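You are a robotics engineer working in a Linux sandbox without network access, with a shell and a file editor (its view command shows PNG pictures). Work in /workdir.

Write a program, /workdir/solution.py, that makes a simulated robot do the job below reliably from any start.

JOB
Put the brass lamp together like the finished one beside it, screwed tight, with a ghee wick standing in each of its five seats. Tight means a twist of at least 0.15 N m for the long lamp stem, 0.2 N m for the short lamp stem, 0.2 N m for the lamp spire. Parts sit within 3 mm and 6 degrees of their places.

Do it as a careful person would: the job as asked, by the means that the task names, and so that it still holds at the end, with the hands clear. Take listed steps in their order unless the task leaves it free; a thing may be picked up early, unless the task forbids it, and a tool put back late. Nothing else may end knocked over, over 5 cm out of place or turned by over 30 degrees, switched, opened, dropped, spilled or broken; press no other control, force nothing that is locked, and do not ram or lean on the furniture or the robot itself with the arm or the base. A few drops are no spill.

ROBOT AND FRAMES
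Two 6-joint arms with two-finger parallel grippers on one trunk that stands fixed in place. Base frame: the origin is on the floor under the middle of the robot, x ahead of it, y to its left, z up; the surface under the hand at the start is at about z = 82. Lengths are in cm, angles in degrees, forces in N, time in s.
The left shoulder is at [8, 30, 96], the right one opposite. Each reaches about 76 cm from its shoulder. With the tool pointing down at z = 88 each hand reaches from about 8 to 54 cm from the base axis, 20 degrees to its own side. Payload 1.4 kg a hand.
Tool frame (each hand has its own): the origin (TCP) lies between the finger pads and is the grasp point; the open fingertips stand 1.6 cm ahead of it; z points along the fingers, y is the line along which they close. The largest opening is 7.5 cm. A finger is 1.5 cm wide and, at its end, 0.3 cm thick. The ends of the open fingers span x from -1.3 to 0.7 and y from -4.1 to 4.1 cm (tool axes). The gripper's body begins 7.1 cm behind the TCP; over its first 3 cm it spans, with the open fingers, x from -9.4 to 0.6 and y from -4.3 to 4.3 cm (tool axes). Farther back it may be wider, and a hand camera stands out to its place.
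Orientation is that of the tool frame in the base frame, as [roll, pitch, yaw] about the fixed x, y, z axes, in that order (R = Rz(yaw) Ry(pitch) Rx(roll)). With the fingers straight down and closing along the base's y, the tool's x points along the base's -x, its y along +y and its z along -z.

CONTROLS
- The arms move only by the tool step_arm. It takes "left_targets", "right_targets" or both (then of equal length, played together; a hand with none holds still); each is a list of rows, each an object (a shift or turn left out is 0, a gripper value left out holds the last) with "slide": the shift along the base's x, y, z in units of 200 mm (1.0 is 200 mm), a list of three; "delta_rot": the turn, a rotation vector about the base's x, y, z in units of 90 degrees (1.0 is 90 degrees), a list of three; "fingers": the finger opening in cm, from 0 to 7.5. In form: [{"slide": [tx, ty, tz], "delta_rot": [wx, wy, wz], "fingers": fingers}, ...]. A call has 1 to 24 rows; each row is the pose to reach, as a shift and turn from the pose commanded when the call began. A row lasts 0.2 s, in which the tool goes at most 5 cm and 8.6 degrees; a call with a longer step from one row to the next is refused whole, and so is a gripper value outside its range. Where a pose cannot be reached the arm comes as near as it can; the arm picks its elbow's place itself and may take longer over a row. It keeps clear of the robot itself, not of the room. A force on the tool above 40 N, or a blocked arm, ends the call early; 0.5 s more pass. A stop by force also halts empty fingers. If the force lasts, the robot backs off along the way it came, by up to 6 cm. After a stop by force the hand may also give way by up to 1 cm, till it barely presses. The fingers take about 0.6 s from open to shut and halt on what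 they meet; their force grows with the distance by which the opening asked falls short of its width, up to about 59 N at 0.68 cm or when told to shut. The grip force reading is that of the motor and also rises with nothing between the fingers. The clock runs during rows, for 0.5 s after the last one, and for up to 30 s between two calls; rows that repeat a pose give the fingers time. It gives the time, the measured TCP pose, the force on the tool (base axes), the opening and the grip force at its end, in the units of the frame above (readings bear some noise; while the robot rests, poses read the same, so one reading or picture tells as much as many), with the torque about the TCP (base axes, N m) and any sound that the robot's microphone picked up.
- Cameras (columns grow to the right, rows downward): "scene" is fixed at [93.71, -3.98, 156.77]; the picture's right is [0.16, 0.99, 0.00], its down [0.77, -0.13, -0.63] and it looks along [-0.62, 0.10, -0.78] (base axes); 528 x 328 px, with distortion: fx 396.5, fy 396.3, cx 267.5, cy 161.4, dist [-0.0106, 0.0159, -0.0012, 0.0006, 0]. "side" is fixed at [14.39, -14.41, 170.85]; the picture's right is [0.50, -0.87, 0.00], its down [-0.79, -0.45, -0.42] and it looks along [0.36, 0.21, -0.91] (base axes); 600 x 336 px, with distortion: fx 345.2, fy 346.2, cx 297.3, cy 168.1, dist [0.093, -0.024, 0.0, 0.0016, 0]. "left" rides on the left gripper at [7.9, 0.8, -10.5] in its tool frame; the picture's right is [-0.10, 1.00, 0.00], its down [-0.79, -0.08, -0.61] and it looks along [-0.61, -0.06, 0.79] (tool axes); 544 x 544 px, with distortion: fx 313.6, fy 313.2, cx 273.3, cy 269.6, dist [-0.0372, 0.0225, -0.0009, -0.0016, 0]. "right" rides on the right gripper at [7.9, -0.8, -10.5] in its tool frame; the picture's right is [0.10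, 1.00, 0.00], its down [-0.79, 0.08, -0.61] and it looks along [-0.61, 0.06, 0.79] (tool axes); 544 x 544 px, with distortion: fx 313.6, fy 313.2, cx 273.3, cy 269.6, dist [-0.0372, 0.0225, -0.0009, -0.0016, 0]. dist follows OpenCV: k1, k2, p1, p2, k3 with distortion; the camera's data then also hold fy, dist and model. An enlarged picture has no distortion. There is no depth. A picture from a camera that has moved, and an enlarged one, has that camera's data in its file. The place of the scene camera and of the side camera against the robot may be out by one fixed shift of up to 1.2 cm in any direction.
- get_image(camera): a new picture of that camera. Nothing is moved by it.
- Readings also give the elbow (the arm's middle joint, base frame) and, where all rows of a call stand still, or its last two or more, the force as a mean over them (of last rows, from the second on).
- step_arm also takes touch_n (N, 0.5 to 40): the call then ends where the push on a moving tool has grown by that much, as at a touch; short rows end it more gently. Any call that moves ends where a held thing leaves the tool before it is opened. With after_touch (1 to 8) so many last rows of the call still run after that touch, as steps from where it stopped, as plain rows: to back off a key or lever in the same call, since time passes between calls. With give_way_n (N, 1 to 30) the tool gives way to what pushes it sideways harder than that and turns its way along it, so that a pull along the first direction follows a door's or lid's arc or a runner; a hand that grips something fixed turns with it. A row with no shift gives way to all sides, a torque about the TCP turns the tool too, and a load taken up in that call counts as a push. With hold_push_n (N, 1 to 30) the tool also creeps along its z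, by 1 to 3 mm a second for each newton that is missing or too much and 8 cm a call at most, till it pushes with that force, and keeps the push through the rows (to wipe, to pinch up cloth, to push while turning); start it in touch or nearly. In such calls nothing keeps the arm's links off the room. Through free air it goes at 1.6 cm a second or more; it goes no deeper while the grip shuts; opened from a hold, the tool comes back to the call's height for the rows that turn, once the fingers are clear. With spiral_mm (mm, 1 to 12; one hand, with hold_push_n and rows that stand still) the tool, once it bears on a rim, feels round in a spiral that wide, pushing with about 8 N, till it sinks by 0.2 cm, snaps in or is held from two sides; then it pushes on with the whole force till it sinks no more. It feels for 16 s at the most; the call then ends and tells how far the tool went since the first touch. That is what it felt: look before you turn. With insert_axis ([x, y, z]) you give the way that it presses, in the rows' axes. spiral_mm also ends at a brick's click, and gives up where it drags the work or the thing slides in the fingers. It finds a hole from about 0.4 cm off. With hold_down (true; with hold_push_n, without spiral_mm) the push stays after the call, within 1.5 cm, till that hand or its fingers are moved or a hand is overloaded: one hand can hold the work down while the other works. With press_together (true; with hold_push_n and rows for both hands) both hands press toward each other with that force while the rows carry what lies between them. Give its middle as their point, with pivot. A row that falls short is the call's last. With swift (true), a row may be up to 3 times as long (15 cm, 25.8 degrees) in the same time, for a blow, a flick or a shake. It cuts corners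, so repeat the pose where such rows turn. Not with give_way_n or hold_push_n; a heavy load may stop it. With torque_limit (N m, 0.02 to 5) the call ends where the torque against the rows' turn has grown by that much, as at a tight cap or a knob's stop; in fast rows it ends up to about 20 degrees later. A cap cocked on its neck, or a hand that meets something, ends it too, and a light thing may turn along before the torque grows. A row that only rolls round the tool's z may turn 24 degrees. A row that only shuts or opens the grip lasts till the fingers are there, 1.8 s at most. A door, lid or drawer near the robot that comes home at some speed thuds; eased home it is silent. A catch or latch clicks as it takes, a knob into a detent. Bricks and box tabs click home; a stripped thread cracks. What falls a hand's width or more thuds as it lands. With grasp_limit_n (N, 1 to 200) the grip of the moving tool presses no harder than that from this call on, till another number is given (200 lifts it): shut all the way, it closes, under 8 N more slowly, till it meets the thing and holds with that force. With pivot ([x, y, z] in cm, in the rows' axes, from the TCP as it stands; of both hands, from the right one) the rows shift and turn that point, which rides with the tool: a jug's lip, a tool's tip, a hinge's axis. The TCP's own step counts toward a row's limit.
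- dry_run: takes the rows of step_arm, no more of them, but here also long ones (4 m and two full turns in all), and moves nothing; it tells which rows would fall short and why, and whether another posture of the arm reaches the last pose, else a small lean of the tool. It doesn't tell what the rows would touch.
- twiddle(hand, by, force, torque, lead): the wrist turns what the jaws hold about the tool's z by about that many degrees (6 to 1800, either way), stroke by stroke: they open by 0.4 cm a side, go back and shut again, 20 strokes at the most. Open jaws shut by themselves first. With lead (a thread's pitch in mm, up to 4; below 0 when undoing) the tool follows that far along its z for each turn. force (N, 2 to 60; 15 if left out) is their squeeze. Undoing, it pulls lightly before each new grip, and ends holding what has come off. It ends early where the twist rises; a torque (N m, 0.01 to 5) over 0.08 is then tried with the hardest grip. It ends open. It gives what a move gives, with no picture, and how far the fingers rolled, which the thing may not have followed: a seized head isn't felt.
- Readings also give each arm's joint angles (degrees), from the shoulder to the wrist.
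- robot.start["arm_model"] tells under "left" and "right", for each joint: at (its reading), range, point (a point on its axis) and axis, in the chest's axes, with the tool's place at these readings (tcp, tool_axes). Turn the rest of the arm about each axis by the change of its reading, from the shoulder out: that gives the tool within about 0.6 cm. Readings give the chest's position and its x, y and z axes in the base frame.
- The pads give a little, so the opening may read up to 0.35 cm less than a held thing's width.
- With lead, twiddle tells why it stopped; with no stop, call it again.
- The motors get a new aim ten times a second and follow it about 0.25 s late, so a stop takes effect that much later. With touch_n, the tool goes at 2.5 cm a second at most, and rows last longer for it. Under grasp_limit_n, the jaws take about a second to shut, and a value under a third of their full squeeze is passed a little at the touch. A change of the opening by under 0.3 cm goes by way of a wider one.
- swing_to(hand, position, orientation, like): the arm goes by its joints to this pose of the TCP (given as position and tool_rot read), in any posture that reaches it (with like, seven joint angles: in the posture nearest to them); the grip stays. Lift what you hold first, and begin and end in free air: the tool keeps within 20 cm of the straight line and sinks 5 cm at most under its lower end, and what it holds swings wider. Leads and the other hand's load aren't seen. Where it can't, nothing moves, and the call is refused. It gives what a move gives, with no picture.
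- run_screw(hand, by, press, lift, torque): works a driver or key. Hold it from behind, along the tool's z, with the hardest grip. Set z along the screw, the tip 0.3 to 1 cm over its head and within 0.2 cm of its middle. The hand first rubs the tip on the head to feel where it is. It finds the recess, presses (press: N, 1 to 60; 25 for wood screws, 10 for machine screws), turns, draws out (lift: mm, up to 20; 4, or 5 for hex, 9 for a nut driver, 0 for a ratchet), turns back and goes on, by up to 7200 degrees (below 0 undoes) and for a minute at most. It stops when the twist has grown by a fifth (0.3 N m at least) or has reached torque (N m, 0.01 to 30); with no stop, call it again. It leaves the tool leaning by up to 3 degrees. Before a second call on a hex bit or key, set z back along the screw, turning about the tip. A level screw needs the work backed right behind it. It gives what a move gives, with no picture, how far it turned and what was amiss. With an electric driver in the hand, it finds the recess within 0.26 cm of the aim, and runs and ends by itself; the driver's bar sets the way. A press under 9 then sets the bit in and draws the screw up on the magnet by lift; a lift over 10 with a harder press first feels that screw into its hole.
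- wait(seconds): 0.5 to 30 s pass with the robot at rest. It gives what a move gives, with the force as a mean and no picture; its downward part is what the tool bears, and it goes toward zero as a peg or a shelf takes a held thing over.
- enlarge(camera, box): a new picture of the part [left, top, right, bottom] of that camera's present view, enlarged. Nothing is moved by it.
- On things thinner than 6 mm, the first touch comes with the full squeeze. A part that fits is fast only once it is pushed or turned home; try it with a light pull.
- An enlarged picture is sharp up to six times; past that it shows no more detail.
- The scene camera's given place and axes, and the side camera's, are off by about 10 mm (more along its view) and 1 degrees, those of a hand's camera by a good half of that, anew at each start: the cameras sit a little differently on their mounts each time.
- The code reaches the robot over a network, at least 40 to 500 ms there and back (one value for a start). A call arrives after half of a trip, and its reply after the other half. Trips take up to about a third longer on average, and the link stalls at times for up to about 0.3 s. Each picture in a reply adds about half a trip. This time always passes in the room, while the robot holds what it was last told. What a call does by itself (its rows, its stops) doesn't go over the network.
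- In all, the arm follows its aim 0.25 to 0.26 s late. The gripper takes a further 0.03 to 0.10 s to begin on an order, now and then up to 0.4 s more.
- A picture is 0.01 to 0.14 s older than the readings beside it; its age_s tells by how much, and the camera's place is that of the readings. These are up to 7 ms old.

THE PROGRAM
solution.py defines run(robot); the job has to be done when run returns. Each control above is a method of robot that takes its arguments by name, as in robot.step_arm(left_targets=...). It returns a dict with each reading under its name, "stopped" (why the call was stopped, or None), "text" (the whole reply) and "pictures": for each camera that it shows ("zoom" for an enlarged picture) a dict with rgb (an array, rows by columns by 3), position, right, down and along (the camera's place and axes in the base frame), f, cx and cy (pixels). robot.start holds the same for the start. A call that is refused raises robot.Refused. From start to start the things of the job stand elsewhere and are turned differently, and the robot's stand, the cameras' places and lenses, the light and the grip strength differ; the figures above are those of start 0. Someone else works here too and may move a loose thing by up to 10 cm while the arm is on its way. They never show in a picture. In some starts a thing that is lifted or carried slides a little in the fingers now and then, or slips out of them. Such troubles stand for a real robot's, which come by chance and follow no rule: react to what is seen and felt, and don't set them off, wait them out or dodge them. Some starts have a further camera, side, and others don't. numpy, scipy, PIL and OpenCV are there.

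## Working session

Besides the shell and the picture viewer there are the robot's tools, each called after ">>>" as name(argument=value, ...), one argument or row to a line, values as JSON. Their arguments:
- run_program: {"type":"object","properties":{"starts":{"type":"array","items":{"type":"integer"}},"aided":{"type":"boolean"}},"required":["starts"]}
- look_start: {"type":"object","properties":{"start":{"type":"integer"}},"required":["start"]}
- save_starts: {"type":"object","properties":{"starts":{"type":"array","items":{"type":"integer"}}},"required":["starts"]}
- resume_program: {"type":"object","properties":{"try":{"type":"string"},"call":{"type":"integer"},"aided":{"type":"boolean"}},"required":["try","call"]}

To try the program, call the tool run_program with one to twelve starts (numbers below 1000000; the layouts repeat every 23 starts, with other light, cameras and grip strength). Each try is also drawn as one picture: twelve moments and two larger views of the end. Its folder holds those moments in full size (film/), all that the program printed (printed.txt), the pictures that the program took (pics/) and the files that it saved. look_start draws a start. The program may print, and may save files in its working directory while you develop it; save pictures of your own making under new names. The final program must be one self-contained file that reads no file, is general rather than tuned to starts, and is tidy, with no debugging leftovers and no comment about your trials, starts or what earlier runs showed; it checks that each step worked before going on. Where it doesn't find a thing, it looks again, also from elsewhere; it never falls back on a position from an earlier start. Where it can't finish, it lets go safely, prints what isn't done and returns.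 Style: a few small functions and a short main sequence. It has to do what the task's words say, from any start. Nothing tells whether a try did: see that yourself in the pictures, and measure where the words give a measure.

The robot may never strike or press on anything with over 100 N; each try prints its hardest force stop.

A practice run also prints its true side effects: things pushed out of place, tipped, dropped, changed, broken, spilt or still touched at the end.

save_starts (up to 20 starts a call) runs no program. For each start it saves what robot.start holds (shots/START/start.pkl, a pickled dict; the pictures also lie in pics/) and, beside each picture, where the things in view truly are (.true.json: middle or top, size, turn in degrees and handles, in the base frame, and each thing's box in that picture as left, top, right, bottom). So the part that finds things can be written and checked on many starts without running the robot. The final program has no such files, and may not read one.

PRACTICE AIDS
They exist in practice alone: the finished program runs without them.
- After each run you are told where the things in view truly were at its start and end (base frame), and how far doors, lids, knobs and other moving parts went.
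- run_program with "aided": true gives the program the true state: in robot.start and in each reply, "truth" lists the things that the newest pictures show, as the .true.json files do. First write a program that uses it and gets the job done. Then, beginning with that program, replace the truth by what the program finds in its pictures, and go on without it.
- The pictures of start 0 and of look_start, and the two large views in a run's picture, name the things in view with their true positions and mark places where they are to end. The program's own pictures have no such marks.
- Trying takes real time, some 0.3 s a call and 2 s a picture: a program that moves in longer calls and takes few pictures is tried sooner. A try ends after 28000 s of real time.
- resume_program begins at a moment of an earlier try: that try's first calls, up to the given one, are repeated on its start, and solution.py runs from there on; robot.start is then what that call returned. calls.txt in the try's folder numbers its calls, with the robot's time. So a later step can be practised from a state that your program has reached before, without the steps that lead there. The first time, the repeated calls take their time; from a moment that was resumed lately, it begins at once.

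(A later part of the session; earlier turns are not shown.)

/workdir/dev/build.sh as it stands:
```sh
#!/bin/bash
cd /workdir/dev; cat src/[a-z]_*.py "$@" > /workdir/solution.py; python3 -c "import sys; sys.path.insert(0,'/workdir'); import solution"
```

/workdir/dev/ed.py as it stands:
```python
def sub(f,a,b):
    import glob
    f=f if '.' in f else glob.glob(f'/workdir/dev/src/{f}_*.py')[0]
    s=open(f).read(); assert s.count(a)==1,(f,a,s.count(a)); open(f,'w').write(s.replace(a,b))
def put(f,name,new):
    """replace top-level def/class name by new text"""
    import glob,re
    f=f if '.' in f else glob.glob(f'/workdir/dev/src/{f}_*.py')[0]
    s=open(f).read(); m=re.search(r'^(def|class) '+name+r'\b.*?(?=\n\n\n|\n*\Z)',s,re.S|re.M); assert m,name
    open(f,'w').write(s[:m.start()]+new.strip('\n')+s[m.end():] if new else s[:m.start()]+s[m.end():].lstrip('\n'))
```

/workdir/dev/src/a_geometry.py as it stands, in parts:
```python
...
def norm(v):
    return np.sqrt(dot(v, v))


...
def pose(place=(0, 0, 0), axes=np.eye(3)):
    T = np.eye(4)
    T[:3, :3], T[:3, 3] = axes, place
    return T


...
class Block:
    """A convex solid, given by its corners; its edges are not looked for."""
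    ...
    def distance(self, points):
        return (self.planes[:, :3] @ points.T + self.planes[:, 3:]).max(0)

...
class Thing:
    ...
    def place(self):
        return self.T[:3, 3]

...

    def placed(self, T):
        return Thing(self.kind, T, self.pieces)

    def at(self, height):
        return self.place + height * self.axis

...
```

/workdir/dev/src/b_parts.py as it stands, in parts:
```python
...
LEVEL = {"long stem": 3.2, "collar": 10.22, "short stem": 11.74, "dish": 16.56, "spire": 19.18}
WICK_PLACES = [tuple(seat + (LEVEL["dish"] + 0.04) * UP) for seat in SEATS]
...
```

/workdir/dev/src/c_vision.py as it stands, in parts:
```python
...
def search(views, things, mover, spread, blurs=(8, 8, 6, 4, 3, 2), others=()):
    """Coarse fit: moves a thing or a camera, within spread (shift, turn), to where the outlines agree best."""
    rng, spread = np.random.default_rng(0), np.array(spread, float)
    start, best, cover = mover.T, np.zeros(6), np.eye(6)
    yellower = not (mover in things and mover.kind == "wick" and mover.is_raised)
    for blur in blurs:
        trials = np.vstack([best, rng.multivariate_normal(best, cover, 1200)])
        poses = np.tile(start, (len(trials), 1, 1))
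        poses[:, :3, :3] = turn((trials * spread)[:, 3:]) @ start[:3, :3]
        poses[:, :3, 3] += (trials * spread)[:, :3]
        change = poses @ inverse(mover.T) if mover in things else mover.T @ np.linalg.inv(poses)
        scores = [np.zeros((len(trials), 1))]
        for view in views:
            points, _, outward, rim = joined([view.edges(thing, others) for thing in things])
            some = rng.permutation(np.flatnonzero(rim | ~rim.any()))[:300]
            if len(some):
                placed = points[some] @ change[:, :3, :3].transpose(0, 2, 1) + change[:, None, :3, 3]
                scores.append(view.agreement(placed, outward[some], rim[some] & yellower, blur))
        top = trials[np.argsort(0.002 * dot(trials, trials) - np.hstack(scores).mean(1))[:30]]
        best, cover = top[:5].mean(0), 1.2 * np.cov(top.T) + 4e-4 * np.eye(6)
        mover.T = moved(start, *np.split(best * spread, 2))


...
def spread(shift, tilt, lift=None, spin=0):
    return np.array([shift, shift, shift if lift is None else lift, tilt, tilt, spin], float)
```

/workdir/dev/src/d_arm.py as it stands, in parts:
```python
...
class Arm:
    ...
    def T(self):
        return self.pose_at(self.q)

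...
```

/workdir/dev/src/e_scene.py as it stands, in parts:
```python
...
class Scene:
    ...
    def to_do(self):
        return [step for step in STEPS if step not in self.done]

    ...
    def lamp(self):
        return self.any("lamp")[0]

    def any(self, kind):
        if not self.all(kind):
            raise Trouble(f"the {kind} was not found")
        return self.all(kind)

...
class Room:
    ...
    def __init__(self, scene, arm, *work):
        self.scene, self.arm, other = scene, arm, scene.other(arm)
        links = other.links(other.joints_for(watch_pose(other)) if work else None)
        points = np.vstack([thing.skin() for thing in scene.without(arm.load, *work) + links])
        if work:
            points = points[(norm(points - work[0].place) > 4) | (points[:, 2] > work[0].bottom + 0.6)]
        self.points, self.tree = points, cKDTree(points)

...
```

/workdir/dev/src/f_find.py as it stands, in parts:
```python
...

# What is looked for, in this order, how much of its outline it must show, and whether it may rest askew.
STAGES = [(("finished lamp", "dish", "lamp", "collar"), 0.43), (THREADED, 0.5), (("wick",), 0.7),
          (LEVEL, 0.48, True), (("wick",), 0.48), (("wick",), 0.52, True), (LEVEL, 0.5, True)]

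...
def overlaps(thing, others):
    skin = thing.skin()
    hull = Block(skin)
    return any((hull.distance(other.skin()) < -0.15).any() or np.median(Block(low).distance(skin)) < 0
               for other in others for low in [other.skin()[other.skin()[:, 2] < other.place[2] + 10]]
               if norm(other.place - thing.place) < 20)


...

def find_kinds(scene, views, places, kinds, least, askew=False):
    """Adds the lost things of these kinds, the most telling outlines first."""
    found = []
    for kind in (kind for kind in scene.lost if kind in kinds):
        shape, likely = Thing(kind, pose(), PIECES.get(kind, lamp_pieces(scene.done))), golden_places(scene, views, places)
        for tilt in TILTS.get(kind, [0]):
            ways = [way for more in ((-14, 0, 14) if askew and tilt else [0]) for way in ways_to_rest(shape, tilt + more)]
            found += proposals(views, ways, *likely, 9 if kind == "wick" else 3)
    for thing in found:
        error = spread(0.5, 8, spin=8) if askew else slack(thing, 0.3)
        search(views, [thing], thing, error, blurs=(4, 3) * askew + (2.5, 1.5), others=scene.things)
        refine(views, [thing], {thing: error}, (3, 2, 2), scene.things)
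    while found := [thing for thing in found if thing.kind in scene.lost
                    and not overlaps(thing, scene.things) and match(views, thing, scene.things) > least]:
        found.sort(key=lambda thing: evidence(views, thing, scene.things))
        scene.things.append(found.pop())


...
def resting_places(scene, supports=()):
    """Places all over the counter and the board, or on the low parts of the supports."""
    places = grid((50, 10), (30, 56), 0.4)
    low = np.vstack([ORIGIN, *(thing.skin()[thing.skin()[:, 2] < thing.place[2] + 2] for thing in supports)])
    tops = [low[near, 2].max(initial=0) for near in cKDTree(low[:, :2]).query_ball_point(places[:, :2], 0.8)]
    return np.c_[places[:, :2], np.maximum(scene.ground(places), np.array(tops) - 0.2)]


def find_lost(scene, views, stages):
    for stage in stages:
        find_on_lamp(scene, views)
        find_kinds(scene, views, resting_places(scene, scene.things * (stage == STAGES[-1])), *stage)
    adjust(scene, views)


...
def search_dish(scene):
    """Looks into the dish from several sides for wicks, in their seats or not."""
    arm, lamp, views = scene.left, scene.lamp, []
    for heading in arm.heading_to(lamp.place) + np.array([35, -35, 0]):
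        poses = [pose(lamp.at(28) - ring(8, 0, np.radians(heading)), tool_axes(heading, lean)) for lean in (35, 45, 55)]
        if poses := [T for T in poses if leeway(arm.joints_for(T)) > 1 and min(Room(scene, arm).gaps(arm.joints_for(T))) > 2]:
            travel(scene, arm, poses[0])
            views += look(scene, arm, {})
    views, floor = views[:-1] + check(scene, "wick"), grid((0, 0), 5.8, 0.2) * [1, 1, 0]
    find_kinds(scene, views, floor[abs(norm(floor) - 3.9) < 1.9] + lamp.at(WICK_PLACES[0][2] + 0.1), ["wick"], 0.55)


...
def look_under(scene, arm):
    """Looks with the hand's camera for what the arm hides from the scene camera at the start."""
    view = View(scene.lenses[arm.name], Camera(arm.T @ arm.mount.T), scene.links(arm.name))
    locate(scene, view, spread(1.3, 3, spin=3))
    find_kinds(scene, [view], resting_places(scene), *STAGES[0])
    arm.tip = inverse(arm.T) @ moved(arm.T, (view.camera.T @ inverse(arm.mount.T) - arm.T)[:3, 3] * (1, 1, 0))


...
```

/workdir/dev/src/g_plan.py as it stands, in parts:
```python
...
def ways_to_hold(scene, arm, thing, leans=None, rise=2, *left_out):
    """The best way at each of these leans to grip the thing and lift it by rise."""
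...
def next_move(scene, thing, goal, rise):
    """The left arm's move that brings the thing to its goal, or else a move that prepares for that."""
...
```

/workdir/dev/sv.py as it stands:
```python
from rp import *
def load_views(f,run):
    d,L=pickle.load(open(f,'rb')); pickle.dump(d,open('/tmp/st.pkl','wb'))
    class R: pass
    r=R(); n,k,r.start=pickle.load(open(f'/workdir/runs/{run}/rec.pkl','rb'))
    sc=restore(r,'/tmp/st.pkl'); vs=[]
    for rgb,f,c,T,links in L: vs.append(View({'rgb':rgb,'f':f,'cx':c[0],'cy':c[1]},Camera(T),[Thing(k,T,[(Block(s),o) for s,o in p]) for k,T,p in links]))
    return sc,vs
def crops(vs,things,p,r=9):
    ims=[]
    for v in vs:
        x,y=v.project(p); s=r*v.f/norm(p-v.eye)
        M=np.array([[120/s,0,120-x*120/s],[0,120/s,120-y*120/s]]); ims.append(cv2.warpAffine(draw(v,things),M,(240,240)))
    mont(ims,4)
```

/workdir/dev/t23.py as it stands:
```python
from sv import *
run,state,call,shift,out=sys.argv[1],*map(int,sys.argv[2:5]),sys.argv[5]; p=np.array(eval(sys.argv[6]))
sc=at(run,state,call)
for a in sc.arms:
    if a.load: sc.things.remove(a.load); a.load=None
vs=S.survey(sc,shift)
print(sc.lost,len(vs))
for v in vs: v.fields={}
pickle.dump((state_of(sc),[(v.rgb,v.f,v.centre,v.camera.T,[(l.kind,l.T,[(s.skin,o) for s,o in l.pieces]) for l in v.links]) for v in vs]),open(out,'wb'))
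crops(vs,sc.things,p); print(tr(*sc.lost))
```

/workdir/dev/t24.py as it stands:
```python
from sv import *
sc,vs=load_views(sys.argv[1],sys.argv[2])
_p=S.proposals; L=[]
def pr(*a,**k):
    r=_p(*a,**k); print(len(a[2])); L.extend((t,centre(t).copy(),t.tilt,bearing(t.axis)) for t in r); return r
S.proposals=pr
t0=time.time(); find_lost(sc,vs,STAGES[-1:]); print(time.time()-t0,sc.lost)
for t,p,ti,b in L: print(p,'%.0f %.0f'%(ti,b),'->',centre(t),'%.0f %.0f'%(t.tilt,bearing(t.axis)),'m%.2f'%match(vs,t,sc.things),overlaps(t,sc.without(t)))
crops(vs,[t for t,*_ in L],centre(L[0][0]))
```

>>> run_program(
  starts=[49,51,66,93,105,109,114,101],
  aided=true,
)

```text
start 49: the program ran to its end; ended at 2827 s after 1393 calls; force stops 0; side effects: none; picture: runs/025_start49/film.png
truly, at the start (base frame, cm): lamp foot middle [53.4, 27.0, 84.2], turned 113.0 degrees; lamp collar middle [52.5, -9.0, 83.6], turned -90.0 degrees; oil dish middle [58.2, 5.8, 84.2], turned -9.0 degrees; ghee wick middle [41.1, 11.3, 84.5], turned -130.0 degrees; ghee wick middle [40.0, 4.0, 84.5], turned -90.0 degrees; ghee wick middle [44.4, 2.2, 84.5], turned 68.0 degrees; ghee wick middle [34.1, -4.4, 82.8], turned 140.0 degrees; ghee wick middle [46.2, -21.2, 83.6], turned -103.0 degrees; long lamp stem middle [73.9, -6.3, 83.6], turned 44.0 degrees; short lamp stem middle [41.4, 23.2, 86.3], turned -5.0 degrees; lamp spire middle [39.2, 16.5, 85.5], turned -146.0 degrees; onion middle [53.0, -48.0, 85.9], turned -90.0 degrees; finished brass lamp middle [54.7, 50.0, 95.1], turned -79.0 degrees; ginger root middle [46.0, -54.0, 83.4], turned -10.0 degrees; garlic bulb middle [56.0, -55.0, 84.6], turned -50.0 degrees; lamp board middle [51.5, -1.0, 82.4],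 turned -90.0 degrees
truly, at the end (base frame, cm): lamp foot middle [53.8, 27.6, 84.2], turned 146.0 degrees; lamp collar middle [53.9, 27.7, 93.0], turned -163.0 degrees; oil dish middle [54.1, 28.3, 99.8], turned 161.0 degrees; ghee wick middle [58.5, 27.4, 100.8], turned 104.0 degrees; ghee wick middle [55.5, 31.9, 100.8], turned -69.0 degrees; ghee wick middle [50.3, 30.5, 100.8], turned 72.0 degrees; ghee wick middle [55.2, 23.3, 100.8], turned -156.0 degrees; ghee wick middle [50.2, 25.1, 100.8], turned -3.0 degrees; long lamp stem middle [53.8, 27.6, 90.1], turned 170.0 degrees; short lamp stem middle [53.8, 27.6, 98.0], turned -148.0 degrees; lamp spire middle [53.8, 27.6, 104.6], turned 8.0 degrees; finished brass lamp middle [54.7, 50.0, 95.1], turned -79.0 degrees; onion middle [53.0, -48.0, 85.9], turned -90.0 degrees; ginger root middle [46.0, -54.0, 83.4], turned -10.0 degrees; lamp board middle [51.5, -1.0, 82.4], turned -90.0 degrees
truly, parts that move: right burner knob turns from 0 (shut) to 180 (open) degrees: 0 at the start, 0 to 0 on the way, 0 at the end; right store cupboard door turns from 0 (shut) to 108 (open) degrees: 0 at the start, 0 to 0 on the way, 0 at the end; left burner knob turns from 0 (shut) to 180 (open) degrees: 0 at the start, 0 to 0 on the way, 0 at the end; lighter button slides from 0 (shut) to 14 (open) mm: -0 at the start, -0 to -0 on the way, -0 at the end; left store cupboard door turns from 0 (shut) to 108 (open) degrees: 0 at the start, 0 to 0 on the way, 0 at the end
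48 Trouble: the long stem could not be gripped where it was
92 Trouble: the long stem could not be gripped where it was
136 Trouble: the long stem could not be gripped where it was
182 Trouble: the long stem could not be gripped where it was
228 Trouble: the long stem could not be gripped where it was
274 Trouble: the long stem could not be gripped where it was
1249 Trouble: the wick is not where it was expected
The lamp is put together and its wicks are set.

start 51: the program ran to its end; ended at 1795 s after 982 calls; force stops 0; side effects: none; picture: runs/025_start51/film.png
truly, at the start (base frame, cm): lamp foot middle [53.6, 20.7, 84.2], turned 27.0 degrees; lamp collar middle [47.5, -14.0, 83.6], turned -90.0 degrees; oil dish middle [53.1, -0.8, 84.2], turned -86.0 degrees; ghee wick middle [31.4, 10.0, 83.6], turned -162.0 degrees; ghee wick middle [39.0, 10.1, 83.6], turned -145.0 degrees; ghee wick middle [30.7, -3.0, 83.6], turned -7.0 degrees; ghee wick middle [38.5, -11.1, 84.5], turned 159.0 degrees; ghee wick middle [41.0, -17.4, 84.5], turned -27.0 degrees; long lamp stem middle [38.6, -4.0, 87.7], turned 139.0 degrees; short lamp stem middle [33.7, 24.6, 86.3], turned 118.0 degrees; lamp spire middle [41.9, 26.4, 85.5], turned -95.0 degrees; finished brass lamp middle [50.8, 40.0, 95.1], turned -75.0 degrees; left burner knob middle [71.6, 37.0, 87.3], turned to 0.0 degrees (shut 0.0, open 180.0); onion middle [48.0, -53.0, 85.9], turned -90.0 degrees; lamp board middle [46.5, -6.0, 82.4], turned -90.0 degrees; lighter button middle [76.7, 21.8, 91.6], slid to -0.0 (shut 0.0, open 1.4)
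truly, at the end (base frame, cm): lamp foot middle [54.6, 19.9, 84.2], turned 24.0 degrees; lamp collar middle [54.6, 19.8, 93.0], turned -176.0 degrees; oil dish middle [54.8, 19.2, 99.8], turned 14.0 degrees; ghee wick middle [59.2, 19.4, 100.8], turned 101.0 degrees; ghee wick middle [50.7, 17.5, 100.8], turned -104.0 degrees; ghee wick middle [51.1, 22.8, 100.8], turned 2.0 degrees; ghee wick middle [55.8, 15.4, 100.8], turned -140.0 degrees; ghee wick middle [56.4, 24.1, 100.8], turned 16.0 degrees; long lamp stem middle [54.6, 19.9, 90.1], turned 171.0 degrees; short lamp stem middle [54.6, 19.9, 98.0], turned 10.0 degrees; lamp spire middle [54.6, 19.9, 104.6], turned -47.0 degrees; finished brass lamp middle [50.8, 40.0, 95.1], turned -75.0 degrees; lamp board middle [46.5, -6.0, 82.4], turned -90.0 degrees; onion middle [48.0, -53.0, 85.9], turned -90.0 degrees; ginger root middle [41.0, -59.0, 83.4], turned -10.0 degrees
truly, parts that move: left burner knob turns from 0 (shut) to 180 (open) degrees: 0 at the start, 0 to 0 on the way, 0 at the end; lighter button slides from 0 (shut) to 14 (open) mm: -0 at the start, -0 to -0 on the way, -0 at the end; right burner knob turns from 0 (shut) to 180 (open) degrees: 0 at the start, 0 to 0 on the way, 0 at the end; left store cupboard door turns from 0 (shut) to 108 (open) degrees: 0 at the start, 0 to 0 on the way, 0 at the end; right pot cupboard door turns from 0 (shut) to 108 (open) degrees: 0 at the start, 0 to 0 on the way, 0 at the end
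768 Trouble: the wick is not where it was expected
The lamp is put together and its wicks are set.

start 66: the program ran to its end; ended at 1506 s after 847 calls; force stops 0; side effects: none; picture: runs/025_start66/film.png
truly, at the start (base frame, cm): lamp foot middle [53.3, 29.6, 84.2], turned 20.0 degrees; lamp collar middle [47.5, -4.0, 83.6], turned -90.0 degrees; oil dish middle [50.9, 7.8, 84.2], turned -70.0 degrees; ghee wick middle [36.1, 22.9, 83.6], turned 84.0 degrees; ghee wick middle [36.8, 15.7, 84.5], turned 116.0 degrees; ghee wick middle [29.8, 1.9, 83.6], turned 87.0 degrees; ghee wick middle [35.4, 0.3, 84.5], turned -93.0 degrees; ghee wick middle [37.5, -12.5, 83.6], turned 50.0 degrees; long lamp stem middle [37.4, -6.8, 87.7], turned -149.0 degrees; short lamp stem middle [30.1, 17.2, 86.3], turned 50.0 degrees; lamp spire middle [39.1, 34.3, 85.5], turned 92.0 degrees; onion middle [48.0, -43.0, 85.9], turned -90.0 degrees; ginger root middle [41.0, -49.0, 83.4], turned -10.0 degrees; garlic bulb middle [51.0, -50.0, 84.6], turned -50.0 degrees; lamp board middle [46.5, 4.0, 82.4], turned -90.0 degrees; finished brass lamp middle [48.7, 55.6, 95.1], turned -84.0 degrees
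truly, at the end (base frame, cm): lamp foot middle [53.8, 30.2, 84.2], turned -28.0 degrees; lamp collar middle [53.8, 30.2, 93.0], turned 121.0 degrees; oil dish middle [54.0, 29.5, 99.8], turned 17.0 degrees; ghee wick middle [50.2, 33.0, 100.8], turned 75.0 degrees; ghee wick middle [50.0, 27.6, 100.8], turned -178.0 degrees; ghee wick middle [58.4, 30.0, 100.8], turned 1.0 degrees; ghee wick middle [55.3, 25.7, 100.8], turned -44.0 degrees; ghee wick middle [55.5, 34.6, 100.8], turned 94.0 degrees; long lamp stem middle [53.8, 30.2, 90.1], turned -149.0 degrees; short lamp stem middle [53.8, 30.2, 98.0], turned -178.0 degrees; lamp spire middle [53.8, 30.2, 104.6], turned 99.0 degrees; lamp board middle [46.5, 4.0, 82.4], turned -90.0 degrees; garlic bulb middle [51.0, -50.0, 84.6], turned -50.0 degrees; finished brass lamp middle [48.7, 55.6, 95.1], turned -84.0 degrees
truly, parts that move: right burner knob turns from 0 (shut) to 180 (open) degrees: 0 at the start, 0 to 0 on the way, 0 at the end; right store cupboard door turns from 0 (shut) to 108 (open) degrees: 0 at the start, 0 to 0 on the way, 0 at the end; lighter button slides from 0 (shut) to 14 (open) mm: -0 at the start, -0 to -0 on the way, -0 at the end; left burner knob turns from 0 (shut) to 180 (open) degrees: 0 at the start, 0 to 0 on the way, 0 at the end; left store cupboard door turns from 0 (shut) to 108 (open) degrees: 0 at the start, 0 to 0 on the way, 0 at the end
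The lamp is put together and its wicks are set.

start 93: the program ran to its end; ended at 1902 s after 913 calls; force stops 0; side effects: none; picture: runs/025_start93/film.png
truly, at the start (base frame, cm): lamp foot middle [43.1, 27.1, 84.2], turned 31.0 degrees; lamp collar middle [42.5, -9.0, 83.6], turned -90.0 degrees; oil dish middle [45.9, 2.8, 84.2], turned -70.0 degrees; ghee wick middle [31.6, 8.0, 84.5], turned -125.0 degrees; ghee wick middle [30.0, 4.0, 84.5], turned -90.0 degrees; ghee wick middle [24.4, -0.9, 82.8], turned -70.0 degrees; ghee wick middle [32.2, -7.2, 84.5], turned -117.0 degrees; ghee wick middle [42.9, -17.5, 83.6], turned -73.0 degrees; long lamp stem middle [51.5, -9.8, 87.7], turned -90.0 degrees; short lamp stem middle [23.8, 6.2, 86.3], turned -31.0 degrees; lamp spire middle [29.2, 16.9, 85.5], turned 87.0 degrees; onion middle [43.0, -48.0, 85.9], turned -90.0 degrees; finished brass lamp middle [41.7, 50.0, 95.1], turned -65.0 degrees; ginger root middle [36.0, -54.0, 83.4], turned -10.0 degrees; milk pan middle [65.0, -29.0, 86.9], turned -110.0 degrees; lamp board middle [41.5, -1.0, 82.4], turned -90.0 degrees
truly, at the end (base frame, cm): lamp foot middle [43.3, 27.4, 84.2], turned -34.0 degrees; lamp collar middle [43.3, 27.4, 93.0], turned -163.0 degrees; oil dish middle [44.0, 27.3, 99.8], turned 86.0 degrees; ghee wick middle [47.9, 26.9, 100.8], turned 122.0 degrees; ghee wick middle [39.5, 25.0, 100.8], turned -14.0 degrees; ghee wick middle [44.5, 22.9, 100.8], turned 115.0 degrees; ghee wick middle [45.2, 31.6, 100.8], turned -70.0 degrees; ghee wick middle [39.9, 30.4, 100.8], turned -48.0 degrees; long lamp stem middle [43.3, 27.4, 90.1], turned -118.0 degrees; short lamp stem middle [43.3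, 27.4, 98.0], turned -154.0 degrees; lamp spire middle [43.3, 27.4, 104.6], turned -129.0 degrees; finished brass lamp middle [41.7, 50.0, 95.1], turned -65.0 degrees; onion middle [43.0, -48.0, 85.9], turned -90.0 degrees; ginger root middle [36.0, -54.0, 83.4], turned -10.0 degrees; lamp board middle [41.5, -1.0, 82.4], turned -90.0 degrees; milk pan middle [65.0, -29.0, 86.9], turned -110.0 degrees
truly, parts that move: right burner knob turns from 0 (shut) to 180 (open) degrees: 0 at the start, 0 to 0 on the way, 0 at the end; left burner knob turns from 0 (shut) to 180 (open) degrees: 0 at the start, 0 to 0 on the way, 0 at the end; lighter button slides from 0 (shut) to 14 (open) mm: -0 at the start, -0 to -0 on the way, -0 at the end; left store cupboard door turns from 0 (shut) to 108 (open) degrees: 0 at the start, 0 to 0 on the way, 0 at the end; right store cupboard door turns from 0 (shut) to 108 (open) degrees: 0 at the start, 0 to 0 on the way, 0 at the end
The lamp is put together and its wicks are set.

start 105: the program ran to its end; ended at 1554 s after 872 calls; force stops 0; side effects: none; picture: runs/025_start105/film.png
truly, at the start (base frame, cm): lamp foot middle [46.2, 28.0, 84.2], turned -179.0 degrees; lamp collar middle [47.5, -9.0, 83.6], turned -90.0 degrees; oil dish middle [50.9, 2.8, 84.2], turned -70.0 degrees; ghee wick middle [30.5, 16.4, 83.6], turned 30.0 degrees; ghee wick middle [33.1, 7.6, 84.5], turned -33.0 degrees; ghee wick middle [29.3, -0.4, 83.6], turned -5.0 degrees; ghee wick middle [33.3, -7.3, 84.5], turned -105.0 degrees; ghee wick middle [36.8, -16.4, 82.8], turned 169.0 degrees; long lamp stem middle [56.5, -9.8, 87.7], turned -90.0 degrees; short lamp stem middle [36.1, 19.7, 86.3], turned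 177.0 degrees; lamp spire middle [36.4, 13.9, 85.5], turned -98.0 degrees; onion middle [48.0, -48.0, 85.9], turned -90.0 degrees; finished brass lamp middle [51.7, 50.1, 95.1], turned -62.0 degrees; garlic bulb middle [51.0, -55.0, 84.6], turned -50.0 degrees; lamp board middle [46.5, -1.0, 82.4], turned -90.0 degrees; milk pan middle [70.0, -29.0, 86.9], turned -110.0 degrees
truly, at the end (base frame, cm): lamp foot middle [46.5, 29.0, 84.2], turned -50.0 degrees; lamp collar middle [46.4, 29.0, 93.0], turned -141.0 degrees; oil dish middle [46.6, 29.7, 99.8], turned 165.0 degrees; ghee wick middle [47.8, 33.5, 100.8], turned 51.0 degrees; ghee wick middle [42.6, 31.5, 100.8], turned -25.0 degrees; ghee wick middle [51.2, 29.2, 100.8], turned -31.0 degrees; ghee wick middle [43.0, 26.2, 100.8], turned -25.0 degrees; ghee wick middle [48.2, 24.8, 100.8], turned 91.0 degrees; long lamp stem middle [46.5, 29.0, 90.1], turned 56.0 degrees; short lamp stem middle [46.5, 29.0, 98.0], turned 143.0 degrees; lamp spire middle [46.5, 29.0, 104.6], turned 36.0 degrees; finished brass lamp middle [51.7, 50.1, 95.1], turned -62.0 degrees; lamp board middle [46.5, -1.0, 82.4], turned -90.0 degrees; garlic bulb middle [51.0, -55.0, 84.6], turned -50.0 degrees
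truly, parts that move: right burner knob turns from 0 (shut) to 180 (open) degrees: 0 at the start, 0 to 0 on the way, 0 at the end; left burner knob turns from 0 (shut) to 180 (open) degrees: 0 at the start, 0 to 0 on the way, 0 at the end; lighter button slides from 0 (shut) to 14 (open) mm: -0 at the start, -0 to -0 on the way, -0 at the end; right store cupboard door turns from 0 (shut) to 108 (open) degrees: 0 at the start, 0 to 0 on the way, 0 at the end; left store cupboard door turns from 0 (shut) to 108 (open) degrees: 0 at the start, 0 to 0 on the way, 0 at the end
The lamp is put together and its wicks are set.

start 109: the program ran to its end; ended at 1902 s after 980 calls; force stops 0; side effects: none; picture: runs/025_start109/film.png
truly, at the start (base frame, cm): lamp foot middle [51.0, 21.4, 84.2], turned -34.0 degrees; lamp collar middle [52.5, -19.0, 83.6], turned -90.0 degrees; oil dish middle [59.6, -4.4, 84.2], turned -155.0 degrees; ghee wick middle [37.8, -3.3, 84.5], turned -17.0 degrees; ghee wick middle [35.3, -6.9, 83.1], turned -77.0 degrees; ghee wick middle [40.0, -11.0, 84.5], turned -90.0 degrees; ghee wick middle [40.0, -16.0, 84.5], turned -90.0 degrees; ghee wick middle [38.4, -29.0, 83.6], turned -15.0 degrees; long lamp stem middle [46.1, -23.0, 87.7], turned 82.0 degrees; short lamp stem middle [34.9, -16.5, 86.3], turned -39.0 degrees; lamp spire middle [45.7, 5.4, 85.5], turned 149.0 degrees; finished brass lamp middle [51.2, 41.2, 95.1], turned -70.0 degrees; lamp board middle [51.5, -11.0, 82.4], turned -90.0 degrees; onion middle [53.0, -58.0, 85.9], turned -90.0 degrees; ginger root middle [46.0, -64.0, 83.4], turned -10.0 degrees; left burner knob middle [76.6, 32.0, 87.3], turned to 0.0 degrees (shut 0.0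, open 180.0)
truly, at the end (base frame, cm): lamp foot middle [51.6, 21.5, 84.2], turned 83.0 degrees; lamp collar middle [51.7, 21.4, 93.0], turned -93.0 degrees; oil dish middle [52.3, 21.4, 99.8], turned 81.0 degrees; ghee wick middle [48.5, 24.7, 100.8], turned 17.0 degrees; ghee wick middle [52.4, 17.0, 100.8], turned 59.0 degrees; ghee wick middle [56.2, 20.7, 100.8], turned -130.0 degrees; ghee wick middle [53.8, 25.6, 100.8], turned -39.0 degrees; ghee wick middle [47.5, 19.4, 100.8], turned 96.0 degrees; long lamp stem middle [51.6, 21.5, 90.1], turned -85.0 degrees; short lamp stem middle [51.6, 21.5, 98.0], turned -103.0 degrees; lamp spire middle [51.6, 21.5, 104.6], turned -20.0 degrees; finished brass lamp middle [51.2, 41.2, 95.1], turned -70.0 degrees; lamp board middle [51.5, -11.0, 82.4], turned -90.0 degrees
truly, parts that move: left burner knob turns from 0 (shut) to 180 (open) degrees: 0 at the start, 0 to 0 on the way, 0 at the end; right burner knob turns from 0 (shut) to 180 (open) degrees: 0 at the start, 0 to 0 on the way, 0 at the end; left store cupboard door turns from 0 (shut) to 108 (open) degrees: 0 at the start, 0 to 0 on the way, 0 at the end; lighter button slides from 0 (shut) to 14 (open) mm: -0 at the start, -0 to -0 on the way, -0 at the end; right store cupboard door turns from 0 (shut) to 108 (open) degrees: 0 at the start, 0 to 0 on the way, 0 at the end
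The lamp is put together and its wicks are set.

start 114: the program ran to its end; ended at 1825 s after 1090 calls; force stops 0; side effects: none; picture: runs/025_start114/film.png
truly, at the start (base frame, cm): lamp foot middle [50.7, 15.3, 84.2], turned -46.0 degrees; lamp collar middle [47.5, -19.0, 83.6], turned -90.0 degrees; oil dish middle [53.9, -3.2, 84.2], turned -174.0 degrees; ghee wick middle [35.0, -1.0, 84.5], turned -90.0 degrees; ghee wick middle [33.9, -4.8, 84.5], turned -49.0 degrees; ghee wick middle [29.6, -11.1, 82.8], turned -111.0 degrees; ghee wick middle [41.8, -17.7, 84.5], turned -63.0 degrees; ghee wick middle [50.5, -35.4, 83.6], turned -85.0 degrees; long lamp stem middle [55.8, -17.3, 87.7], turned 75.0 degrees; short lamp stem middle [28.9, 13.7, 86.3], turned -142.0 degrees; lamp spire middle [36.7, 12.4, 85.5], turned -111.0 degrees; finished brass lamp middle [45.6, 36.6, 95.1], turned -97.0 degrees; lamp board middle [46.5, -11.0, 82.4], turned -90.0 degrees; onion middle [48.0, -58.0, 85.9], turned -90.0 degrees; milk pan middle [70.0, -39.0, 86.9], turned -110.0 degrees; left burner knob middle [71.6, 32.0, 87.3], turned to 0.0 degrees (shut 0.0, open 180.0)
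truly, at the end (base frame, cm): lamp foot middle [51.1, 15.8, 84.2], turned 37.0 degrees; lamp collar middle [51.1, 15.7, 93.0], turned -179.0 degrees; oil dish middle [51.1, 15.2, 99.8], turned 5.0 degrees; ghee wick middle [48.1, 19.2, 100.8], turned -81.0 degrees; ghee wick middle [53.5, 19.7, 100.8], turned 30.0 degrees; ghee wick middle [51.4, 11.1, 100.8], turned -159.0 degrees; ghee wick middle [55.6, 14.7, 100.8], turned -83.0 degrees; ghee wick middle [46.9, 14.1, 100.8], turned 9.0 degrees; long lamp stem middle [51.1, 15.8, 90.1], turned -155.0 degrees; short lamp stem middle [51.1, 15.8, 98.0], turned 111.0 degrees; lamp spire middle [51.1, 15.8, 104.6], turned 38.0 degrees; finished brass lamp middle [45.6, 36.6, 95.1], turned -97.0 degrees; lamp board middle [46.5, -11.0, 82.4], turned -90.0 degrees; onion middle [48.0, -58.0, 85.9], turned -90.0 degrees
truly, parts that move: left burner knob turns from 0 (shut) to 180 (open) degrees: 0 at the start, 0 to 0 on the way, 0 at the end; right burner knob turns from 0 (shut) to 180 (open) degrees: 0 at the start, 0 to 0 on the way, 0 at the end; left store cupboard door turns from 0 (shut) to 108 (open) degrees: 0 at the start, 0 to 0 on the way, 0 at the end; lighter button slides from 0 (shut) to 14 (open) mm: -0 at the start, -0 to -0 on the way, -0 at the end; right pot cupboard door turns from 0 (shut) to 108 (open) degrees: 0 at the start, 0 to 0 on the way, 0 at the end; right store cupboard door turns from 0 (shut) to 108 (open) degrees: 0 at the start, 0 to 0 on the way, 0 at the end
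830 Trouble: the wick is not where it was expected
[996] STOPPED stopped in row 4 (left hand): the held thing left the tool; the commanded pose is now the measured one
996 Trouble: the left arm did not get there: stopped in row 4 (left hand): the held thing left the tool; the commanded pose is now the measured one
The lamp is put together and its wicks are set.

start 101: the program ran to its end; ended at 1033 s after 490 calls; force stops 0; side effects: none; picture: runs/025_start101/film.png
truly, at the start (base frame, cm): lamp foot middle [54.7, 23.3, 84.2], turned 128.0 degrees; lamp collar middle [52.5, -9.0, 83.6], turned -90.0 degrees; oil dish middle [55.9, 2.8, 84.2], turned -70.0 degrees; ghee wick middle [40.9, 19.4, 83.6], turned -98.0 degrees; ghee wick middle [34.9, 6.0, 83.1], turned 91.0 degrees; ghee wick middle [34.7, -0.8, 83.6], turned -51.0 degrees; ghee wick middle [41.0, -9.1, 84.5], turned -62.0 degrees; ghee wick middle [42.4, -16.9, 82.8], turned -26.0 degrees; long lamp stem middle [61.5, -9.8, 87.7], turned -90.0 degrees; short lamp stem middle [40.1, 28.0, 86.3], turned -175.0 degrees; lamp spire middle [42.5, 7.9, 86.4], turned -96.0 degrees; finished brass lamp middle [49.5, 43.2, 95.1], turned -115.0 degrees; onion middle [53.0, -48.0, 85.9], turned -90.0 degrees; ginger root middle [46.0, -54.0, 83.4], turned -10.0 degrees; garlic bulb middle [56.0, -55.0, 84.6], turned -50.0 degrees; lamp board middle [51.5, -1.0, 82.4], turned -90.0 degrees
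truly, at the end (base frame, cm): lamp foot middle [52.6, 21.7, 84.2], turned -42.0 degrees; lamp collar middle [53.5, 0.6, 84.7], turned -88.0 degrees; oil dish middle [55.9, 2.7, 84.2], turned -70.0 degrees; ghee wick middle [40.9, 19.4, 83.6], turned -98.0 degrees; ghee wick middle [34.9, 6.0, 83.1], turned 91.0 degrees; ghee wick middle [34.7, -0.8, 83.6], turned -51.0 degrees; ghee wick middle [41.0, -9.1, 84.5], turned -62.0 degrees; ghee wick middle [42.4, -16.9, 82.8], turned -26.0 degrees; long lamp stem middle [52.6, 21.7, 90.1], turned 167.0 degrees; short lamp stem middle [40.1, 28.0, 86.3], turned -175.0 degrees; lamp spire middle [42.5, 7.9, 86.4], turned -96.0 degrees; finished brass lamp middle [49.5, 43.2, 95.1], turned -115.0 degrees; onion middle [53.0, -48.0, 85.9], turned -90.0 degrees; ginger root middle [46.0, -54.0, 83.4], turned -10.0 degrees; lamp board middle [51.5, -1.0, 82.4], turned -90.0 degrees
truly, parts that move: right burner knob turns from 0 (shut) to 180 (open) degrees: 0 at the start, 0 to 0 on the way, 0 at the end; left store cupboard door turns from 0 (shut) to 108 (open) degrees: 0 at the start, 0 to 0 on the way, 0 at the end; lighter button slides from 0 (shut) to 14 (open) mm: -0 at the start, -0 to -0 on the way, -0 at the end; left burner knob turns from 0 (shut) to 180 (open) degrees: 0 at the start, 0 to 0 on the way, 0 at the end; right store cupboard door turns from 0 (shut) to 108 (open) degrees: 0 at the start, 0 to 0 on the way, 0 at the end
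[72] STOPPED stopped in row 11 (left hand): the held thing left the tool; the commanded pose is now the measured one
73 Trouble: the left arm did not get there: stopped in row 11 (left hand): the held thing left the tool; the commanded pose is now the measured one
[285] STOPPED stopped in row 12 (left hand): the held thing left the tool; the commanded pose is now the measured one
286 Trouble: the left arm did not get there: stopped in row 12 (left hand): the held thing left the tool; the commanded pose is now the measured one
325 Trouble: the collar was not found
358 Trouble: the collar was not found
391 Trouble: the collar was not found
424 Trouble: the collar was not found
457 Trouble: the collar was not found
490 Trouble: the collar was not found
```

```bash
cd /workdir/dev; grep -n "survey\|STATE\|TROUBLE" ../runs/025_start101/log.txt | cut -c1-120 | sed -n 5,22p; python3 t23.py 025_start101 283 292 -3 /tmp/s101.pkl 53.5,0.6,84.7
```

```text
28:[59] STATE move t141 cpu84 real316
35:[71] STATE fit t161 cpu87 real335
37:[73] TROUBLE the left arm did not get there: stopped in row 11 (left hand): the held thing left the tool; the command
40:[79] survey 
41:[112]   -> survey 11 views lost [] done 0 
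54:[112] STATE mount t227 cpu137 real440
56:[112] STATE move t227 cpu138 real442
63:[123] STATE fit t272 cpu142 real469
68:[144] STATE screw t300 cpu152 real511
122:[274] STATE mount t538 cpu180 real723
124:[274] STATE move t538 cpu181 real727
131:[284] STATE fit t558 cpu184 real745
133:[286] TROUBLE the left arm did not get there: stopped in row 12 (left hand): the held thing left the tool; the comma
136:[292] survey 
137:[325]   -> survey 11 views lost ['collar'] done 1 
148:[325] TROUBLE the collar was not found ['attempt', 'assemble']
151:[325] survey 
152:[358]   -> survey 11 views lost ['collar'] done 1 Traceback (most recent call last):
  File "/workdir/dev/t23.py", line 3, in <module>
    sc=at(run,state,call)
  File "/workdir/dev/rp.py", line 10, in at
    r=spy(r,call); sc=restore(r,f'/workdir/runs/{run}/state{state}.pkl') if state is not None else Scene(r)
                      ~~~~~~~^^^^^^^^^^^^^^^^^^^^^^^^^^^^^^^^^^^^^^^^^^^
  File "/workdir/solution.py", line 1796, in restore
    d=pickle.load(open(f,'rb')); robot.start={**robot.start,'pictures':d['lenses']}; scene=Scene(robot)
                  ~~~~^^^^^^^^
FileNotFoundError: [Errno 2] No such file or directory: '/workdir/runs/025_start101/state283.pkl'
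```

View /workdir/pics/m.png

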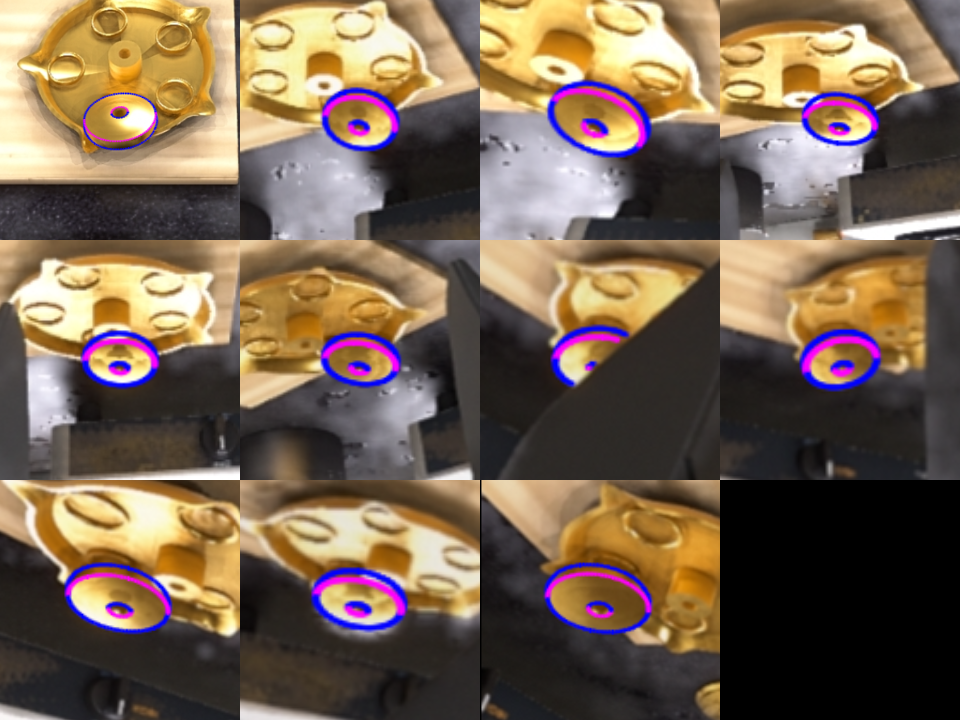

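```bash
cd /workdir/dev && sed -i 's/^crops(vs,sc.things,p)/crops(vs,[],p)/' t23.py; python3 t23.py 025_start101 284 292 -3 /tmp/s101.pkl 53.5,0.6,84.7; cp ../pics/m.png ../pics/m2.png; python3 t24.py /tmp/s101.pkl 025_start101; sed -n 138,140p ../runs/025_start101/log.txt
```

```text
['collar'] 11
collar [([53.5, 0.6, 84.7], -88.0, 13, 83.1)]
1712
10.158544540405273 ['collar']
[56.   1.2 84.4] 0 0 -> [55.47  1.13 83.55] 15 39 m0.56 True
[59.6 -0.8 84.4] 0 0 -> [59.95 -0.57 85.05] 21 -61 m0.40 True
[51.2  21.2  83.83] 0 0 -> [51.54 21.1  83.61] 15 -172 m0.28 True
     dish m53 [59.    3.48 82.9 ] tilt0 e[ 2.44  0.54 -0.  ] dt0 
     lamp m74 [55.26 22.24 82.  ] tilt0 e[2.66 0.54 0.  ] dt0 
     finis m66 [53.08 43.58 82.  ] tilt0 e[2.94 0.68 0.  ] dt0 
```

View /workdir/pics/m2.png

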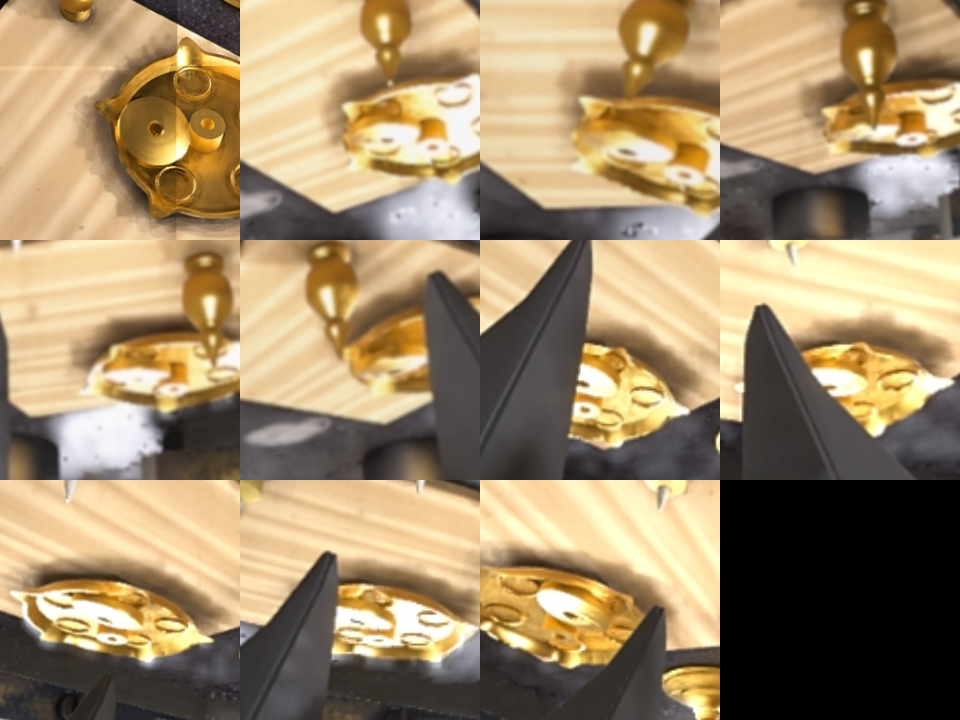

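```bash
cd /workdir/dev && python3 - <<'E'
from ed import *
sub('c','''    yellower = not (mover in things and mover.kind == "wick" and mover.is_raised)
''','''    yellower = not (mover in things and mover.is_over_brass(others))
''')
sub('a','''    def placed(self, T):''','''    def is_over_brass(self, others):
        return any(other.kind in ("dish", "lamp") and 1.5 < norm((self.at(1) - other.place)[:2]) < 6.5 for other in others)

    def placed(self, T):''')
put('f','overlaps','''def overlaps(thing, others, piled):
    """Whether the thing cuts into another or, unless things may be piled, lies in the hollows of its lower part."""
    skin = thing.skin()
    hull = Block(skin)
    return any((hull.distance(other.skin()) < -0.15 - 0.2 * piled).any() or np.median(Block(low).distance(skin)) < -0.8 * piled
               for other in others for low in [other.skin()[other.skin()[:, 2] < other.place[2] + 10]]
               if norm(other.place - thing.place) < 20)
''')
sub('f','def find_kinds(scene, views, places, kinds, least, askew=False):','def find_kinds(scene, views, kinds, least, askew=False, piled=False, places=None):')
sub('f','''    found = []
    for kind in (kind for kind in scene.lost if kind in kinds):
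''','''    found, places = [], resting_places(scene, scene.things * piled) if places is None else places
    for kind in (kind for kind in scene.lost if kind in kinds):
''')
sub('f','not overlaps(thing, scene.things)','not overlaps(thing, scene.things, piled)')
sub('f','find_kinds(scene, views, resting_places(scene, scene.things * (stage == STAGES[-1])), *stage)','find_kinds(scene, views, *stage)')
sub('f','find_kinds(scene, [view], resting_places(scene), *STAGES[0])','find_kinds(scene, [view], *STAGES[0])')
sub('f','find_kinds(scene, views, floor[abs(norm(floor) - 3.9) < 1.9] + lamp.at(WICK_PLACES[0][2] + 0.1), ["wick"], 0.55)','find_kinds(scene, views, ["wick"], 0.55, places=floor[abs(norm(floor) - 3.9) < 1.9] + lamp.at(WICK_PLACES[0][2] + 0.1))')
sub('f','(LEVEL, 0.5, True)]','(LEVEL, 0.48, True, True)]')
sub('f','and whether it may rest askew.','whether it may rest askew, and on other things.')
E
./build.sh dbg.py dbg2.py; sed -i 's/overlaps(t,sc.without(t))/overlaps(t,sc.without(t),True)/' t24.py; cat >> t24.py <<'E'
if not sc.lost:
    t=sc.things[-1]
    for a in sc.arms: print(a.name,np.array(ways_to_hold(sc,a,t)))
    m=next_move(sc,t,t.placed(sc.lamp.T@pose(sc.to_do[0][1])),4); print(m.ease,m.take,m.leave)
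E
python3 t24.py /tmp/s101.pkl 025_start101;python3 t24.py /tmp/s66.pkl 023_start66
```

```text
1712
10.320951700210571 ['collar']
[56.   1.2 84.4] 0 0 -> [56.05  0.91 85.13] 20 -7 m0.48 False
[59.6 -0.8 84.4] 0 0 -> [59.41 -0.5  84.33] 13 64 m0.35 True
[51.2  21.2  83.83] 0 0 -> [51.44 21.03 83.75] 15 177 m0.29 True
1987
9.46783185005188 []
[56.   7.2 85.1] 0 0 -> [55.68  7.15 85.14] 17 -171 m0.73 False
[43.6  51.6  83.38] 0 0 -> [44.5  53.31 83.02] 19 -134 m0.32 True
[47.2  50.   83.38] 0 0 -> [47.11 50.8  83.59] 19 -76 m0.29 True
left [[ 0.04 24.77 40.   22.88]
 [ 0.09 24.77 44.   26.88]
 [ 0.09 24.77 48.   30.88]
 [ 0.02 24.77 52.   34.88]
 [ 0.01 24.77 56.   38.88]]
right [[ 0.02 24.77 40.   22.88]
 [ 0.08 24.77 44.   26.88]
 [ 0.09 24.77 48.   30.88]
 [ 0.09 24.77 52.   34.88]
 [ 0.09 24.77 56.   38.88]]
0.31593088520448476 Way(ease=np.float64(0.09344956340408989), heading=np.float64(24.773656124165825), lean=44, slant=np.float64(26.876189066532802)) Way(ease=np.float64(1.568), heading=np.float64(-42.01122613969988), lean=28, slant=28)
```

```bash
cd /workdir/dev && python3 - <<'E'
from ed import *
sub('f','error = spread(0.5, 8, spin=8) if askew','error = spread(0.5, 8, 0.5 - 0.35 * piled, 8) if askew')
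sub('f','(LEVEL, 0.48, True, True)]','(LEVEL, 0.42, True, True)]')
sub('e','work[0].place) > 4)','work[0].place) > 5.5)')
E
./build.sh dbg.py dbg2.py; python3 t24.py /tmp/s101.pkl 025_start101; cp ../pics/m.png ../pics/m2.png; python3 t24.py /tmp/s66.pkl 023_start66
```

```text
1712
10.733819246292114 []
[56.   1.2 84.4] 0 0 -> [56.05  0.89 85.08] 21 -18 m0.49 False
[59.6 -0.8 84.4] 0 0 -> [59.4  -0.51 84.33] 13 64 m0.31 True
[51.2  21.2  83.83] 0 0 -> [51.44 21.01 83.85] 19 177 m0.25 False
left []
right []
0 None None
1987
9.388821125030518 []
[56.   7.2 85.1] 0 0 -> [55.68  7.15 85.14] 17 -171 m0.74 False
[43.6  51.6  83.38] 0 0 -> [44.84 52.09 83.45] 24 -142 m0.26 True
[47.2  50.   83.38] 0 0 -> [46.85 50.72 83.53] 17 -90 m0.28 True
left [[ 0.03 -7.23 28.   10.87]
 [ 0.14 -7.23 32.   14.87]
 [ 0.15 -7.23 36.   18.87]
 [ 0.16 -7.23 40.   22.87]
 [ 0.16 -7.23 44.   26.87]
 [ 0.16 -7.23 48.   30.87]
 [ 0.16 -7.23 52.   34.87]
 [ 0.15 -7.23 56.   38.87]]
right [[ 0.02 24.77 40.   22.87]
 [ 0.08 24.77 44.   26.87]
 [ 0.09 24.77 48.   30.87]
 [ 0.09 24.77 52.   34.87]
 [ 0.09 24.77 56.   38.87]]
0.500054699776116 Way(ease=np.float64(0.1627758527991899), heading=np.float64(-7.234058532939512), lean=44, slant=np.float64(26.87293622263038)) Way(ease=np.float64(1.568), heading=np.float64(-42.01129054246687), lean=28, slant=28)
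```

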